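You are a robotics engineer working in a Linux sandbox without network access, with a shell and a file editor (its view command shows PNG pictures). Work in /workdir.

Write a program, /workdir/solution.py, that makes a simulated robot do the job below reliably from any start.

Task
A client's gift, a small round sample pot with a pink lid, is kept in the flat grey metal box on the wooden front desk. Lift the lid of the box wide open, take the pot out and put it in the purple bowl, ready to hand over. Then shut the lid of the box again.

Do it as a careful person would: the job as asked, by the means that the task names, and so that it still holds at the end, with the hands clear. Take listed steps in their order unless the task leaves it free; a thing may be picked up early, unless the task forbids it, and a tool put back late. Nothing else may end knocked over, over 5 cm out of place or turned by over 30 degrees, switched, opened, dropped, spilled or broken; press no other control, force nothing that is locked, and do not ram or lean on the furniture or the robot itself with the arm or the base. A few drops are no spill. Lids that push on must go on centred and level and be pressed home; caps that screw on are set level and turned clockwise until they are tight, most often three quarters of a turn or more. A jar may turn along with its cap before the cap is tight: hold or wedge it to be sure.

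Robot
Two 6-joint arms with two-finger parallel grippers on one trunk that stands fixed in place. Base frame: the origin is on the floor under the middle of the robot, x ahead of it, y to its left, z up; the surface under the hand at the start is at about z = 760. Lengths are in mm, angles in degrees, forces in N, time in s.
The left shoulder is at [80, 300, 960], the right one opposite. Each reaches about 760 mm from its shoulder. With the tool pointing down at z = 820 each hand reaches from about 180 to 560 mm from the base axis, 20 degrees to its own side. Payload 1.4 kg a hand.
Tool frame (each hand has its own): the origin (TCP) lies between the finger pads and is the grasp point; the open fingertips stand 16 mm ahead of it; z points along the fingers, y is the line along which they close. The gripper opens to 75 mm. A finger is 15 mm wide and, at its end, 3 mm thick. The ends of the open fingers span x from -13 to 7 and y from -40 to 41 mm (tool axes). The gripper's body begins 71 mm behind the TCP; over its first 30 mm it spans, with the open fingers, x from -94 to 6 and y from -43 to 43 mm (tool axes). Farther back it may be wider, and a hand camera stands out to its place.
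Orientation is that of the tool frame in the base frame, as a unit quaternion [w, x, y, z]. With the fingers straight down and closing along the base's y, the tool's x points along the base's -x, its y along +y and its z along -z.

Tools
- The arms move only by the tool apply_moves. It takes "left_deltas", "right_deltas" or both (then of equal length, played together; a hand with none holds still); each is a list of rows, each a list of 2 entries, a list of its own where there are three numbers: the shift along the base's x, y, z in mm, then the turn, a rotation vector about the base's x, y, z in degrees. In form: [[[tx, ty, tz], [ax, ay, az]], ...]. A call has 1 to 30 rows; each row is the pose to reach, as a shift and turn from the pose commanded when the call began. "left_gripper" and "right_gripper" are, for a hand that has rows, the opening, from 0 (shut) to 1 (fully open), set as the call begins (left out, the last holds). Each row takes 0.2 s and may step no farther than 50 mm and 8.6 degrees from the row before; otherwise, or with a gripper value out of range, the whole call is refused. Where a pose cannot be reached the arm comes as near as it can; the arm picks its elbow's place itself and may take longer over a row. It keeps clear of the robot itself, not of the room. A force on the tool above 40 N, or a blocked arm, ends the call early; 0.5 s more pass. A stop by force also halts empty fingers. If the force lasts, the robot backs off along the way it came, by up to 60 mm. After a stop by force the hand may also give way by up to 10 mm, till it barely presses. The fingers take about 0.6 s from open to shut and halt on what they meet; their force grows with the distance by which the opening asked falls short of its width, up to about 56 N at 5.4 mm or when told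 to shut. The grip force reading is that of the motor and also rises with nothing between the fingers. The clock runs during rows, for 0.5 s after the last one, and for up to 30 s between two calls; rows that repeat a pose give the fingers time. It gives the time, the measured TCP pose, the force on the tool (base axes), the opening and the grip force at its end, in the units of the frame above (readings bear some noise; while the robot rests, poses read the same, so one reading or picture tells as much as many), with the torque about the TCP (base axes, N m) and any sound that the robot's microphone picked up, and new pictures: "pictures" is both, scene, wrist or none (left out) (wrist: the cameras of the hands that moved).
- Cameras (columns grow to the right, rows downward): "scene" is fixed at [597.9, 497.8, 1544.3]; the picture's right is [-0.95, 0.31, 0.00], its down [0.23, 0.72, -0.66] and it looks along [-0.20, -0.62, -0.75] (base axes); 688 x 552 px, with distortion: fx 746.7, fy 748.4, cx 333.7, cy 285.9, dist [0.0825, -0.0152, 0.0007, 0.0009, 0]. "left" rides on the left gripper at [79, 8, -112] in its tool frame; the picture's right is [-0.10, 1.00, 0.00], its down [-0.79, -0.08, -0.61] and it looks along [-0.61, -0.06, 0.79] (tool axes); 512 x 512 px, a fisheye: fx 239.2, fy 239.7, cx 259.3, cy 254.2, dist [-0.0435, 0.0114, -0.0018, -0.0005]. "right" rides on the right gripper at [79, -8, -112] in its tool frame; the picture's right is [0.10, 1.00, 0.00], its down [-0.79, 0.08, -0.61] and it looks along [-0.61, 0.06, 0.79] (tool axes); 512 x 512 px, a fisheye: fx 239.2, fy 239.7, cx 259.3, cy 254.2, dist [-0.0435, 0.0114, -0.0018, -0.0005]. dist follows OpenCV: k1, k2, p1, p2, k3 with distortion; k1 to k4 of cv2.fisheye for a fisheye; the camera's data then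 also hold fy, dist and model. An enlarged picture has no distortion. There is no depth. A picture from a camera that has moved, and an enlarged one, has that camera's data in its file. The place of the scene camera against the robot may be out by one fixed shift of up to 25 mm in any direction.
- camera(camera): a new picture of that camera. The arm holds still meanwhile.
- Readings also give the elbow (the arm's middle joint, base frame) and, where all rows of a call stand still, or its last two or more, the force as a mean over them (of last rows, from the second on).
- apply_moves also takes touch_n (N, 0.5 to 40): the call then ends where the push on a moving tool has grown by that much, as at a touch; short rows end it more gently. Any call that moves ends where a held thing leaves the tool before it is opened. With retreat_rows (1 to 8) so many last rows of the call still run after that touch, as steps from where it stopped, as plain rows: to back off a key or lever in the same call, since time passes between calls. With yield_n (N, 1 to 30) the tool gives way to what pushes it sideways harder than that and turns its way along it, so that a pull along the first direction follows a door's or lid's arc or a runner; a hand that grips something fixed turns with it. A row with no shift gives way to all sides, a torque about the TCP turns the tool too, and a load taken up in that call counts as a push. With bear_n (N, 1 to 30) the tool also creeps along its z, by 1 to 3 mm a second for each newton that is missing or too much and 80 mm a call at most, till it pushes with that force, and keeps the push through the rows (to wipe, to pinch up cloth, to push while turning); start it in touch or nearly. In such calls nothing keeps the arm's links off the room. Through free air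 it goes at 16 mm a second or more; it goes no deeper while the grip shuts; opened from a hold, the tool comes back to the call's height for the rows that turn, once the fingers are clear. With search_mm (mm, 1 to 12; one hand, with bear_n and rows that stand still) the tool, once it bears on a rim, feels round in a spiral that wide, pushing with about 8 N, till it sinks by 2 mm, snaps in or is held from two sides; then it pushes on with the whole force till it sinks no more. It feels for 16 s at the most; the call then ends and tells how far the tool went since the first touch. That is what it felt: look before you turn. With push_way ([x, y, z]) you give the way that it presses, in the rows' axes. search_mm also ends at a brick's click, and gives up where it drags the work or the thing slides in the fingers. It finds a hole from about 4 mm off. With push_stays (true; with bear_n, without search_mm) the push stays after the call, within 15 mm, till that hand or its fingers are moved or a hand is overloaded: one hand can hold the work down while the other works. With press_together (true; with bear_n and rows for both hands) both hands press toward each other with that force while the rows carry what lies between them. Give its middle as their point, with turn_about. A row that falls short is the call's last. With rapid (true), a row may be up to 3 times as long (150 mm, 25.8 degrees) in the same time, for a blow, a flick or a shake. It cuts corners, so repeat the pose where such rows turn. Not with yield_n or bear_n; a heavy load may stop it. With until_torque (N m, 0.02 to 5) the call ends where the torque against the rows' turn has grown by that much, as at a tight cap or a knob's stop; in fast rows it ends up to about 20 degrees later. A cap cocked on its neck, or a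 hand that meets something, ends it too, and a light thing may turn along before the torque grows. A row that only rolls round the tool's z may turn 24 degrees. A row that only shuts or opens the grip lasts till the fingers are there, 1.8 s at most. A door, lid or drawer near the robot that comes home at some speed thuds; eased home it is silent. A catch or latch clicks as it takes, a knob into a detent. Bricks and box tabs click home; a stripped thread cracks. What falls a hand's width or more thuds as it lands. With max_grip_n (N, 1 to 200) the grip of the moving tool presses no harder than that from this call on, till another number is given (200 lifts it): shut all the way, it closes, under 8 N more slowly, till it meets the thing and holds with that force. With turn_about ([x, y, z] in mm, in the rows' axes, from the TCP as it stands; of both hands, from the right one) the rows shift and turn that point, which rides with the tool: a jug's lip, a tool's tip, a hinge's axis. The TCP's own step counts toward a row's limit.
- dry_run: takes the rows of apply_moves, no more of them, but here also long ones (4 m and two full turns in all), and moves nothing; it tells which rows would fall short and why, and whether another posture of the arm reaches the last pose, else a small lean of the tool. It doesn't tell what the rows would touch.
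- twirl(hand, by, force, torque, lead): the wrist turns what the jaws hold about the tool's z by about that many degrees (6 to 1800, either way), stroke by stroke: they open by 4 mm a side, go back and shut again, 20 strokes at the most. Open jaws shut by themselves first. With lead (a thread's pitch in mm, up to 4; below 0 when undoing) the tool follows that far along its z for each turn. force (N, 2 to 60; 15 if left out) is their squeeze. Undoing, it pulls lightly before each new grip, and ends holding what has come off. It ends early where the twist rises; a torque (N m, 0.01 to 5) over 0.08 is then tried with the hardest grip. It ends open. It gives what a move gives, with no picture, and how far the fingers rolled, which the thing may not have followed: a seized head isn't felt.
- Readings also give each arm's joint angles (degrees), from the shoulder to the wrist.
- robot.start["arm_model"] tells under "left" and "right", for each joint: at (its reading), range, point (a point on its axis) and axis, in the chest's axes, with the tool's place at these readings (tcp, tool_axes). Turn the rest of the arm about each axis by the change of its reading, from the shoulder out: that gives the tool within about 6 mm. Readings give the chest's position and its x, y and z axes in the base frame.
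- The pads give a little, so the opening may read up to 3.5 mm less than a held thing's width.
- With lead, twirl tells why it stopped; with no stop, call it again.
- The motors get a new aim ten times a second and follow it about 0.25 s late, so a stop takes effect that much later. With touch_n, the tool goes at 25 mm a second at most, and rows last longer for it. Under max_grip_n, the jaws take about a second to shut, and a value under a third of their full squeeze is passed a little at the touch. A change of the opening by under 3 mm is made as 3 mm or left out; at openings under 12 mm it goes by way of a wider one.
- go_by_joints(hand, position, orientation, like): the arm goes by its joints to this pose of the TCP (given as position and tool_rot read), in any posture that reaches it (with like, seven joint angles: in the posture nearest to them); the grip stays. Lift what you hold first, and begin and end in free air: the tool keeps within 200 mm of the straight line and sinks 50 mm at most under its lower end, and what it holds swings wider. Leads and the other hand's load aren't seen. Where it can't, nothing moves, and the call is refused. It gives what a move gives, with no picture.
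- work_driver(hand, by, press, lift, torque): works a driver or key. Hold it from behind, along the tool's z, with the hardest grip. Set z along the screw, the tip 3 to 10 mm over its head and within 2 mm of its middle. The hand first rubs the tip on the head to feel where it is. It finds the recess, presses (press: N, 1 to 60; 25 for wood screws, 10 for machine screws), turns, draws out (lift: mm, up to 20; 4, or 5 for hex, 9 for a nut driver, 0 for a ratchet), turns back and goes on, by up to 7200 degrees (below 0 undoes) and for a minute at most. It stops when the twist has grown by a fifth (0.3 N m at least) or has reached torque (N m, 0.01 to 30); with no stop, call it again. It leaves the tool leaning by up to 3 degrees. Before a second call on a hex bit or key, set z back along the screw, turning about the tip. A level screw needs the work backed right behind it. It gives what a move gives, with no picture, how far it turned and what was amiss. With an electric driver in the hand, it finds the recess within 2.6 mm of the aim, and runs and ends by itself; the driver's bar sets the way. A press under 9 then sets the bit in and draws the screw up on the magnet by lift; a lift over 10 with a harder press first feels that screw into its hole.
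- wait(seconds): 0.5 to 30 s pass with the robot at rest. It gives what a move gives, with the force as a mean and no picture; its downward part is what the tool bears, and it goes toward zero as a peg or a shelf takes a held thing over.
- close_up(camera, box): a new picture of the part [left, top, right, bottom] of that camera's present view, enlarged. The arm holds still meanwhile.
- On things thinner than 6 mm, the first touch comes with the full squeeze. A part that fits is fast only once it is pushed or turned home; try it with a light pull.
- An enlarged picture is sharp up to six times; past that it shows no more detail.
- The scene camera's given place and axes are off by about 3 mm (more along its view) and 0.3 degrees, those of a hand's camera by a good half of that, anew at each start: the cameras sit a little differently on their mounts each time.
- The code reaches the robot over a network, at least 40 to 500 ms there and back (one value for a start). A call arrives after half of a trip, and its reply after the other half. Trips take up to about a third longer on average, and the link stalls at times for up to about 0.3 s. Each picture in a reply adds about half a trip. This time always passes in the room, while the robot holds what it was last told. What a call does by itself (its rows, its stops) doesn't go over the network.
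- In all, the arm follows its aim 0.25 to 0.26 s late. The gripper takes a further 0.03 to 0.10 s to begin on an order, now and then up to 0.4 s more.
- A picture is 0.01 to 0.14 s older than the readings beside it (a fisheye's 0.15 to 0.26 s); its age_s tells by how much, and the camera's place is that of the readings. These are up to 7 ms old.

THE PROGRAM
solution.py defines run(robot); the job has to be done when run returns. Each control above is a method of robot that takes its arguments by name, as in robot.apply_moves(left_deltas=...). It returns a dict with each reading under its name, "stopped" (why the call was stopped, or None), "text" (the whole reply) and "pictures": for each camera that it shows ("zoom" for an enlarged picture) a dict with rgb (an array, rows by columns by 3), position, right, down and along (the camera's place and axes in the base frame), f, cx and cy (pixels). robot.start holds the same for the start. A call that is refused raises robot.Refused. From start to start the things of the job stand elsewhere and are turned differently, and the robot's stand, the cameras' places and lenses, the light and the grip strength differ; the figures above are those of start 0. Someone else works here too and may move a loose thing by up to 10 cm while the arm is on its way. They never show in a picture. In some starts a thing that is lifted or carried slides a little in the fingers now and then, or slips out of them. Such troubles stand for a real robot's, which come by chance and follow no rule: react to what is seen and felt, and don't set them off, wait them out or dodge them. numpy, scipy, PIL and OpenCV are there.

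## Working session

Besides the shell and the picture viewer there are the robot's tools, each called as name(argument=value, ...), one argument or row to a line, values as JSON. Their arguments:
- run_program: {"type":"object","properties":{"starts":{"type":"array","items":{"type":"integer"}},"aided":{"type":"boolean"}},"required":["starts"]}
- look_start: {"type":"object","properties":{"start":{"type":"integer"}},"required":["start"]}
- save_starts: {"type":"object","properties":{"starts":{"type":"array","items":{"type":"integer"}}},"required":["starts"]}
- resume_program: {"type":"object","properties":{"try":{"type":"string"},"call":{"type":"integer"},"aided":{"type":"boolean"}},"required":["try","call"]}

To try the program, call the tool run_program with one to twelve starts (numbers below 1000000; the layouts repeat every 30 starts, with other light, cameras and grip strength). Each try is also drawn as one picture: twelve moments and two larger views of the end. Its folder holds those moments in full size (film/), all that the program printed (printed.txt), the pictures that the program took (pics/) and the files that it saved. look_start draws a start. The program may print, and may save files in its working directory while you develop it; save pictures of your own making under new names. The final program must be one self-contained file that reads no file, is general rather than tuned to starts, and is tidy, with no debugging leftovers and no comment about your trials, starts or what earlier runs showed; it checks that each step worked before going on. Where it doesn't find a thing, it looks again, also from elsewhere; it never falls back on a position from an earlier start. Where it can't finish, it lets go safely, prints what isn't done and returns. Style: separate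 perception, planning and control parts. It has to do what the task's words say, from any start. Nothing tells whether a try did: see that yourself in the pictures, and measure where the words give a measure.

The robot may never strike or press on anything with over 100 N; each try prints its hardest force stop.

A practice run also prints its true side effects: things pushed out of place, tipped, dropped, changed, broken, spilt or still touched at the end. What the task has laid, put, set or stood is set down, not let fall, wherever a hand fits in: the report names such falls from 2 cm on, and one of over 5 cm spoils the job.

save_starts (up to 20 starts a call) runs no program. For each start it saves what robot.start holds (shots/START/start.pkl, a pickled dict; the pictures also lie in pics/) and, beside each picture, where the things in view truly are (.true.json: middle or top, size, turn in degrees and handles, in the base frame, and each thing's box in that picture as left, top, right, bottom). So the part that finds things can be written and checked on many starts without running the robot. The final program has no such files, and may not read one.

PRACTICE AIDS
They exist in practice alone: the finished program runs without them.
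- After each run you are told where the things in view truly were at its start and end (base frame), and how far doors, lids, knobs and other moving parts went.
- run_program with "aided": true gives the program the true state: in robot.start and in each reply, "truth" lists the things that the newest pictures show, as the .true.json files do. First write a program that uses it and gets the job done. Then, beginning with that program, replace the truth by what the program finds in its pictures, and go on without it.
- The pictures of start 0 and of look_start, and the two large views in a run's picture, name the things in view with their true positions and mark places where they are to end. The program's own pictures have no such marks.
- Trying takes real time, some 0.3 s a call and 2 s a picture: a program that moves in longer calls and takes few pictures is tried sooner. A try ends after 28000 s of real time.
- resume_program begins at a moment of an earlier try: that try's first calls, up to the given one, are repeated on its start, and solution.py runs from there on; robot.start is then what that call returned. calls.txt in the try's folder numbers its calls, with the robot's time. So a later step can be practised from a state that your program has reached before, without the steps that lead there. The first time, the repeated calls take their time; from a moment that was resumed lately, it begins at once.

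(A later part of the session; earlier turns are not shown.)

```bash
cd /workdir && sed -n 1,420p solution.py
```

```text
"""Open the cash box, put the sample pot from it into the purple bowl, and shut the box.

The hand cameras find the box, the pot and the bowl by their edges. The right hand holds the light box down
while the left one pulls the lid off its catch and swings it open; the right hand moves the pot; the left one
lowers the lid and presses it home.

Lengths are in mm, angles in degrees, forces in N.
"""
from collections import namedtuple
from contextlib import suppress

import cv2
import numpy as np
from scipy.ndimage import shift as shift_image
from scipy.spatial import ConvexHull, QhullError
from scipy.spatial.transform import Rotation

DESK_Z = 760.0
UP = np.array([0.0, 0.0, 1.0])

FULL_GAP = 75.0
FINGERTIP = np.array([0.0, 0.0, 16.0])
# The gripper in the tool frame. A finger is given as cross-sections: z, x from, x to, thickness.
FINGER_SECTIONS = ((16, -6, 6, 3), (-14, -32, 7, 8), (-32, -49, 7, 14), (-53, -94, 8, 24), (-66, -94, 8, 26))
FINGER_PARTS = [np.array([[x, y, z] for z, near, far, thick in pair for x in (near, far) for y in (0, thick)], float)
                for pair in zip(FINGER_SECTIONS, FINGER_SECTIONS[1:])]
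GRIPPER_BODY = np.array([[x, y, z] for x in (-94, 8) for y in (-48, 48) for z in (-64, -100)], float)
CAMERA_BODY = np.array([[x, y, z] for x in (70, 102) for y in (-21, 21) for z in (-104, -134)], float)
WRIST = np.array([[x, y, z] for x in (-80, -10) for y in (-35, 35) for z in (-100, -215)], float)


class Trouble(Exception):
    """A step didn't turn out as it should."""


# ----------------------------------------------------------------------------
# Geometry
# ----------------------------------------------------------------------------

def unit(v):
    v = np.asarray(v, float)
    return v / np.maximum(np.linalg.norm(v, axis=-1, keepdims=True), 1e-12)


def limited(v, limit):
    """The vector, shortened so that no part of it exceeds the limit."""
    return v * min(1.0, limit / max(np.abs(v).max(), 1e-9))


def turn(rotvec):
    """Rotation matrix of a rotation vector in degrees."""
    return Rotation.from_rotvec(rotvec, degrees=True).as_matrix()


def rotvec_of(R):
    return Rotation.from_matrix(R).as_rotvec(degrees=True)


class Pose:
    """A rigid placement; `a * b` chains two, `a(points)` maps points."""

    def __init__(self, p=(0, 0, 0), R=None):
        self.p = np.array(p, float)
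        self.R = np.eye(3) if R is None else np.array(R, float)

    def __call__(self, points):
        return np.asarray(points, float) @ self.R.T + self.p

    def __mul__(self, other):
        return Pose(self(other.p), self.R @ other.R)

    def inverse(self):
        return Pose(-self.R.T @ self.p, self.R.T)

    def shifted(self, shift):
        return Pose(self.p + shift, self.R)

    def moved(self, step):
        """Shifted by step[:3] and turned about its own origin by step[3:]."""
        return Pose(self.p + step[:3], turn(step[3:]) @ self.R)

    def step_to(self, other):
        return np.r_[other.p - self.p, rotvec_of(other.R @ self.R.T)]


def tool_axes(pitch, yaw=0.0, roll=0.0):
    """Fingers down, then swung forward by pitch, headed by yaw and rolled about themselves."""
    return turn([0, 0, yaw]) @ turn([0, -pitch, 0]) @ np.diag([-1.0, 1.0, -1.0]) @ turn([0, 0, roll])


def tool_pose(point, axes, tool_point=(0, 0, 0)):
    """The pose of the tool that puts `tool_point` (tool frame) at `point`."""
    return Pose(np.asarray(point, float) - axes @ np.asarray(tool_point, float), axes)


def lever(arm):
    """Takes a small step (shift, turn) of a body at one point to its step at a point `arm` from there."""
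    matrix = np.eye(6)
    matrix[:3, 3:] = np.radians(np.cross(np.eye(3), arm)).T
    return matrix


def surprise(step, spread):
    """The size of a step in standard deviations."""
    return np.sqrt(step @ np.linalg.solve(spread, step))


def circle(centre, u, v, radius, count):
    a = np.linspace(0, 2 * np.pi, count, endpoint=False)[:, None]
    return np.asarray(centre, float) + radius * (np.cos(a) * np.asarray(u) + np.sin(a) * np.asarray(v))


def resample(line, spacing):
    """Evenly spaced points and tangents along a polyline."""
    line = np.asarray(line, float)
    reach = np.r_[0, np.cumsum(np.linalg.norm(np.diff(line, axis=0), axis=1))]
    count = max(1, int(round(reach[-1] / spacing)))
    at = (np.arange(count) + 0.5) * reach[-1] / count
    piece = np.clip(np.searchsorted(reach, at) - 1, 0, len(line) - 2)
    tangents = unit(line[piece + 1] - line[piece])
    return line[piece] + tangents * (at - reach[piece])[:, None], tangents


class Chain:
    """The kinematics of one arm; joints are its six moving ones, in degrees."""

    def __init__(self, start, hand):
        model = start["arm_model"][hand]
        chest = Pose(start["chest position"], np.array(start["chest axes"], float).T)
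        self.used = [i for i, axis in enumerate(model["axis"]) if np.linalg.norm(axis) > 0.5]
        self.home = np.array(model["at"], float)[self.used]
        self.low, self.high = np.array(model["range"], float)[self.used].T
        self.points = chest(np.array(model["point"], float)[self.used])
        self.axes = unit(np.array(model["axis"], float)[self.used] @ chest.R.T)
        tool_axes = Rotation.from_matrix(np.array(model["tool_axes"], float).T).as_matrix()
        self.tool = chest * Pose(model["tcp"], tool_axes)

    def place(self, joints):
        """The tool's pose and its Jacobian (mm and degrees for each degree of a joint)."""
        carried, points, axes = Pose(), [], []
        turns = turn(self.axes * (joints - self.home)[:, None])
        for point, axis, R in zip(self.points, self.axes, turns):
            points.append(carried(point))
            axes.append(carried.R @ axis)
            carried = carried * Pose(point - R @ point, R)
        tool = carried * self.tool
        return tool, np.vstack([np.radians(np.cross(axes, tool.p - np.array(points))).T, np.transpose(axes)])

    def pose(self, joints):
        return self.place(joints)[0]

    def solve(self, pose, near, offsets=0.0):
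        """Readings near the given ones at which the tool comes closest to the pose, and the miss in mm.

        The joints truly stand `offsets` from their readings."""
        found = self._descend(pose, np.array(near, float), offsets)
        if found[1] > 1.0:
            fresh = np.r_[near[0], 50, 70, 0, 90, near[5]]
            return min(found, self._descend(pose, fresh, offsets), key=lambda x: x[1])
        return found

    def _descend(self, pose, joints, offsets):
        weights = np.array([1, 1, 1, 3, 3, 3.0])
        for _ in range(40):
            tool, jacobian = self.place(joints + offsets)
            miss, slopes = weights * tool.step_to(pose), weights[:, None] * jacobian
            pull = slopes.T @ miss
            slopes = slopes * ~(((joints <= self.low) & (pull < 0)) | ((joints >= self.high) & (pull > 0)))
            step = np.linalg.solve(slopes.T @ slopes + 0.02 * np.eye(6), slopes.T @ miss)
            joints = np.clip(joints + limited(step, 15.0), self.low, self.high)
            if np.abs(step).max() < 0.005:
                break
        return joints, float(np.linalg.norm(miss))


# ----------------------------------------------------------------------------
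# Perception: pictures
# ----------------------------------------------------------------------------

def sample(image, uv):
    """Bilinear look-up of an image at an array of pixel positions."""
    flat = np.asarray(uv, np.float32).reshape(-1, 2)
    width = 1024
    padded = np.zeros(((len(flat) // width + 1) * width, 2), np.float32)
    padded[:len(flat)] = flat
    values = cv2.remap(image, padded.reshape(-1, width, 2), None, cv2.INTER_LINEAR,
                       borderMode=cv2.BORDER_REPLICATE)
    return values.reshape((-1,) + image.shape[2:])[:len(flat)].reshape(np.shape(uv)[:-1] + image.shape[2:])


class View:
    """One picture of a hand camera, with its lens and its place on the tool."""

    def __init__(self, picture, tool, gap, mount_error=0.0, shrink=1):
        self.rgb = cv2.resize(np.asarray(picture["rgb"]), None, fx=1 / shrink, fy=1 / shrink,
                              interpolation=cv2.INTER_AREA)
        self.focal = np.array([picture["f"], picture.get("fy", picture["f"])], float) / shrink
        self.centre = (np.array([picture["cx"], picture["cy"]], float) + 0.5) / shrink - 0.5
        self.fisheye = np.array(picture["dist"], float) if picture.get("model") == "fisheye" else None
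        self.bleed = 0.0 if self.fisheye is None else 0.7     # pixels by which the desk bleeds into the box
        axes = np.array([picture["right"], picture["down"], picture["along"]], float).T
        camera = Pose(picture["position"], Rotation.from_matrix(axes).as_matrix())
        self.mount = (tool.inverse() * camera).shifted(mount_error)
        self.gap = gap
        log = np.log(cv2.GaussianBlur(self.rgb.astype(np.float32), (0, 0), 0.6) + 6.0)
        self.light = log.mean(axis=2)
        self.red = cv2.GaussianBlur(log[..., 0] - log[..., 1], (0, 0), 0.6)
        self.yellow = cv2.GaussianBlur(log[..., 1] - log[..., 2], (0, 0), 0.6)
        self.tint = self.red - 0.6 * self.yellow              # grows from wood over grey to pink and purple
        self.colour = cv2.merge([self.light, 2.0 * self.red, 1.5 * self.yellow])
        self.free = self._free_mask()
        self._blurred = {}

    def blurred(self, scale):
        if scale not in self._blurred:
            self._blurred[scale] = cv2.GaussianBlur(self.colour, (0, 0), 0.6 * scale)
        return self._blurred[scale]

    def _bend(self, angle):
        k, s = self.fisheye, angle * angle
        return angle * (1 + s * (k[0] + s * (k[1] + s * (k[2] + s * k[3]))))

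    def project(self, points):
        """Pixels of points given in the camera's frame."""
        points = np.asarray(points, float)
        if self.fisheye is None:
            return points[..., :2] / np.maximum(points[..., 2:], 1e-3) * self.focal + self.centre
        off = np.maximum(np.linalg.norm(points[..., :2], axis=-1, keepdims=True), 1e-9)
        angle = np.minimum(np.arctan2(off, points[..., 2:]), 1.5)
        return points[..., :2] / off * self._bend(angle) * self.focal + self.centre

    def solid_mask(self, corners):
        """Pixels covered by the convex hull of points given in the camera's frame."""
        share = np.linspace(0, 1, 8)[:, None, None, None]
        dense = (corners[:, None] * share + corners[None] * (1 - share)).reshape(-1, 3)
        mask = np.zeros(self.light.shape, np.uint8)
        pixels = np.clip(np.round(self.project(dense)), -9000, 9000).astype(np.int32)
        cv2.fillConvexPoly(mask, cv2.convexHull(pixels), 1)
        return mask > 0

    def _free_mask(self):
        """Pixels that show the room rather than the gripper or the rim of the lens."""
        height, width = self.light.shape
        free = np.zeros((height, width), np.uint8)
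        free[3:-3, 3:-3] = 1
        if self.fisheye is not None:
            rows, columns = np.mgrid[:height, :width]
            free[np.hypot(columns - self.centre[0], rows - self.centre[1]) > 0.48 * width] = 0
        to_camera = self.mount.inverse()
        for side in (-1, 1):
            for part in FINGER_PARTS:
                free[self.solid_mask(to_camera((part + [0, self.gap / 2, 0]) * [1, side, 1]))] = 0
        free[self.solid_mask(to_camera(GRIPPER_BODY))] = 0
        return cv2.erode(free, np.ones((5, 5), np.uint8)).astype(np.float32)

    def shows(self, uv):
        return sample(self.free, uv) > 0.5


# ----------------------------------------------------------------------------
# Perception: matching the edges of a known shape to a picture
# ----------------------------------------------------------------------------

STEP, DARK_LINE, LIGHT_LINE, GREY_INSIDE, PINK_INSIDE = range(5)      # how an edge shows


def saturate(contrast):
    return contrast / (contrast + 0.2)


class Edges:
    """Points along the edges of a shape, with their tangents and kinds.

    An outline runs so that the inside lies to its right in the picture."""

    def __init__(self):
        self.points, self.tangents, self.kinds = np.zeros((0, 3)), np.zeros((0, 3)), np.zeros(0, int)

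    def add(self, points, tangents, kind, keep=slice(None)):
        self.points = np.vstack([self.points, points[keep]])
        self.tangents = np.vstack([self.tangents, tangents[keep]])
        self.kinds = np.r_[self.kinds, np.full(len(points[keep]), kind)]

    def pixels(self, view, cameras):
        """Pixels and outward pixel normals of the edges for each of several camera poses."""
        p, R = np.array([c.p for c in cameras]), np.array([c.R for c in cameras])
        uv = view.project((self.points - p[:, None]) @ R)
        along = unit(view.project((self.points + self.tangents - p[:, None]) @ R) - uv)
        return uv, np.stack([along[..., 1], -along[..., 0]], axis=-1)

    def contrast(self, view, uv, normals, scale):
        """How strongly the picture shows each edge at uv."""
        colour = view.colour if scale <= 1 else view.blurred(scale)
        change = sample(colour, uv + scale * normals) - sample(colour, uv - scale * normals)
        step = np.linalg.norm(change, axis=-1)
        light = np.ascontiguousarray(colour[..., 0])
        sides = [sample(light, uv + way * 1.7 * scale * normals) - sample(light, uv) for way in (-1, 1)]
        line_gain = 2.5 * scale if scale <= 2 else 0.0        # a thin line is lost in the blur
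        return np.maximum(0, np.choose(self.kinds, [
            step,
            line_gain * np.minimum(*sides),
            -line_gain * np.maximum(*sides),
            0.5 * step + 0.7 * np.maximum(change[..., 1] + change[..., 2], -0.5 * step),
            0.5 * step + 0.7 * np.maximum(change[..., 2] - change[..., 1], -0.5 * step)]))

    def nearest(self, view, uv, normals, reach):
        """For each edge: how far along its normal the picture shows it, how clearly, and if it is in sight."""
        offsets = np.arange(-reach - 1.5, reach + 1.51, 0.25)[:, None]
        probes = uv + offsets[..., None] * normals
        contrast = self.contrast(view, probes, normals, 1)
        clear = saturate(contrast)
        peak = np.argmax(clear * np.exp(-0.3 * (offsets / reach) ** 2) * (np.abs(offsets) <= reach), axis=0)
        # A step in the logarithm peaks on its dark side; weighing by brightness finds its middle.
        is_line = np.isin(self.kinds, (DARK_LINE, LIGHT_LINE))
        weights = (contrast * np.exp(sample(view.light, probes) * ~is_line)) ** 4 + 1e-12
        miss = offsets[peak, 0]
        for _ in range(2):
            near = weights * (np.abs(offsets - miss) <= 1.5)
            miss = (near * offsets).sum(axis=0) / near.sum(axis=0)
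        miss += view.bleed * (self.kinds == GREY_INSIDE)
        shown = view.shows(uv + reach * normals) & view.shows(uv - reach * normals)
        clear = clear[peak, np.arange(len(peak))]
        return miss, clear * (shown & (clear > 0.22) & (np.abs(miss) < reach)), shown

    def scores(self, view, cameras, scale):
        """The mean response for each camera pose; what is out of sight counts as middling."""
        uv, normals = self.pixels(view, cameras)
        return np.where(view.shows(uv), saturate(self.contrast(view, uv, normals, scale)), 0.3).mean(axis=1)


def outline(corners, eye, spacing):
    """Points and tangents along the outline of a convex solid as seen from `eye`."""
    along = unit(unit(corners - eye).mean(axis=0))
    across = unit(np.cross(along, [0.1, 1.0, 0.2]))
    seen = (corners - eye) @ np.array([across, np.cross(along, across), along]).T
    order = ConvexHull(seen[:, :2] / np.maximum(seen[:, 2:], 1.0)).vertices
    return resample(corners[np.r_[order, order[0]]], spacing)


def in_line_with(corners, eye, points, reach=0.98):
    """For which points the line of sight meets a convex solid, up to `reach` times their distance."""
    planes = ConvexHull(corners).equations
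    start = planes[:, :3] @ eye + planes[:, 3] + 1.0
    rate = (points - eye) @ planes[:, :3].T
    crossing = -start / np.where(np.abs(rate) < 1e-9, 1e-9, rate)
    enter = np.where(rate < 0, crossing, 0).max(axis=1)
    return enter < np.where(rate >= 0, crossing, reach).min(axis=1, initial=reach)


Match = namedtuple("Match", "step cov share merit")
SEARCH_ROUNDS = (((5, 900), (4, 400), (3, 300), (3, 200), (2, 200), (2, 200), (1.4, 200)),      # blur, tries
                 ((3, 1500), (2, 1000), (2, 500), (2, 300), (2, 200), (1.4, 200)))


def search(view, shape, place, spread, seed):
    """Random search for the step at which a shape's edges fit the picture best.

    `place(step)` gives the camera's pose in the shape's frame, and `shape(eye, coarseness)` the edges
    that show from there. `spread` is the covariance of the step."""
    random = np.random.default_rng(seed)
    steps, weights = np.linalg.cholesky(spread), np.linspace(1, 0.05, 20) / 10.5
    mean, root = np.zeros(6), np.eye(6)
    for scale, count in SEARCH_ROUNDS[seed % len(SEARCH_ROUNDS)]:
        tries = mean + random.standard_normal((count, 6)) @ root.T
        tries[0] = mean
        scores = shape(place(steps @ mean).p, 1.8).scores(view, [place(steps @ t) for t in tries], scale)
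        best = tries[np.argsort(0.002 * (tries ** 2).sum(axis=1) - scores)[:len(weights)]]
        mean = weights @ best
        root = np.linalg.cholesky(0.85 * np.cov(best.T) + 0.15 * root @ root.T + 1e-4 * np.eye(6))
    return steps @ mean


def refine(view, shape, place, spread, step):
    """Pulls the edges onto those of the picture; `share` tells how many of them are met."""
    stiffness = np.linalg.inv(spread)
    for reach in (5.0, 4.0, 3.0, 2.0, 2.0):
        edges = shape(place(step).p, 1.0)
        uv, normals = edges.pixels(view, [place(step)] + [place(step + 0.1 * e) for e in np.eye(6)])
        slopes = np.sum((uv[1:] - uv[0]) * normals[0], axis=-1).T / 0.1
        miss, clear, shown = edges.nearest(view, uv[0], normals[0], reach)
        change = np.zeros(6)
        for _ in range(6):
            weights = 0.5 * clear / (1 + ((miss - slopes @ change) / (0.3 * reach)) ** 2)
            normal = slopes.T @ (weights[:, None] * slopes) + stiffness
            change = np.linalg.solve(normal, slopes.T @ (weights * miss) - stiffness @ step)
        step = step + change
    met = (clear > 0) & (np.abs(miss - slopes @ change) < 1.3)
    share = met.sum() / max(shown.sum(), 0.3 * len(shown))
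    return Match(step, np.linalg.inv(normal), share, edges.scores(view, [place(step)], 1.4)[0] + 0.3 * share)


def match(view, shape, place, spread, tries=4):
    """The best of several searches, each refined."""
    found = [refine(view, shape, place, spread, search(view, shape, place, spread, seed)) for seed in range(tries)]
    return max(found, key=lambda m: m.merit)


def match_thing(view, camera, shape, guess, spread, tries=2):
    """The pose of a thing that lies near `guess`, and the match that gave it."""
    found = match(view, shape, lambda step: guess.moved(step).inverse() * camera, spread, tries)
    return guess.moved(found.step), found


def best_of(found):
    """Of (pose, match) pairs the pose that matched best, or None."""
    return max(found, key=lambda pair: pair[1].merit)[0] if found else None


def mount_error(view):
    """How far the camera sits off its given place on the tool, from where it sees the open fingertips."""
    def fingertips(eye, coarseness):
        edges = Edges()
        for side in (-1, 1):
            points, tangents = outline((FINGER_PARTS[0] + [0, view.gap / 2, 0]) * [1, side, 1], eye, coarseness)
            edges.add(points, tangents, STEP, points[:, 2] > -6)
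        return edges

    view.free[:] = 1
    found = match(view, fingertips, view.mount.moved, np.diag(np.array([2, 2, 2, 0.1, 0.1, 0.1]) ** 2), tries=2)
    return found.step[:3] if found.share > 0.8 and np.linalg.norm(found.step[:3]) < 7 else np.zeros(3)
```

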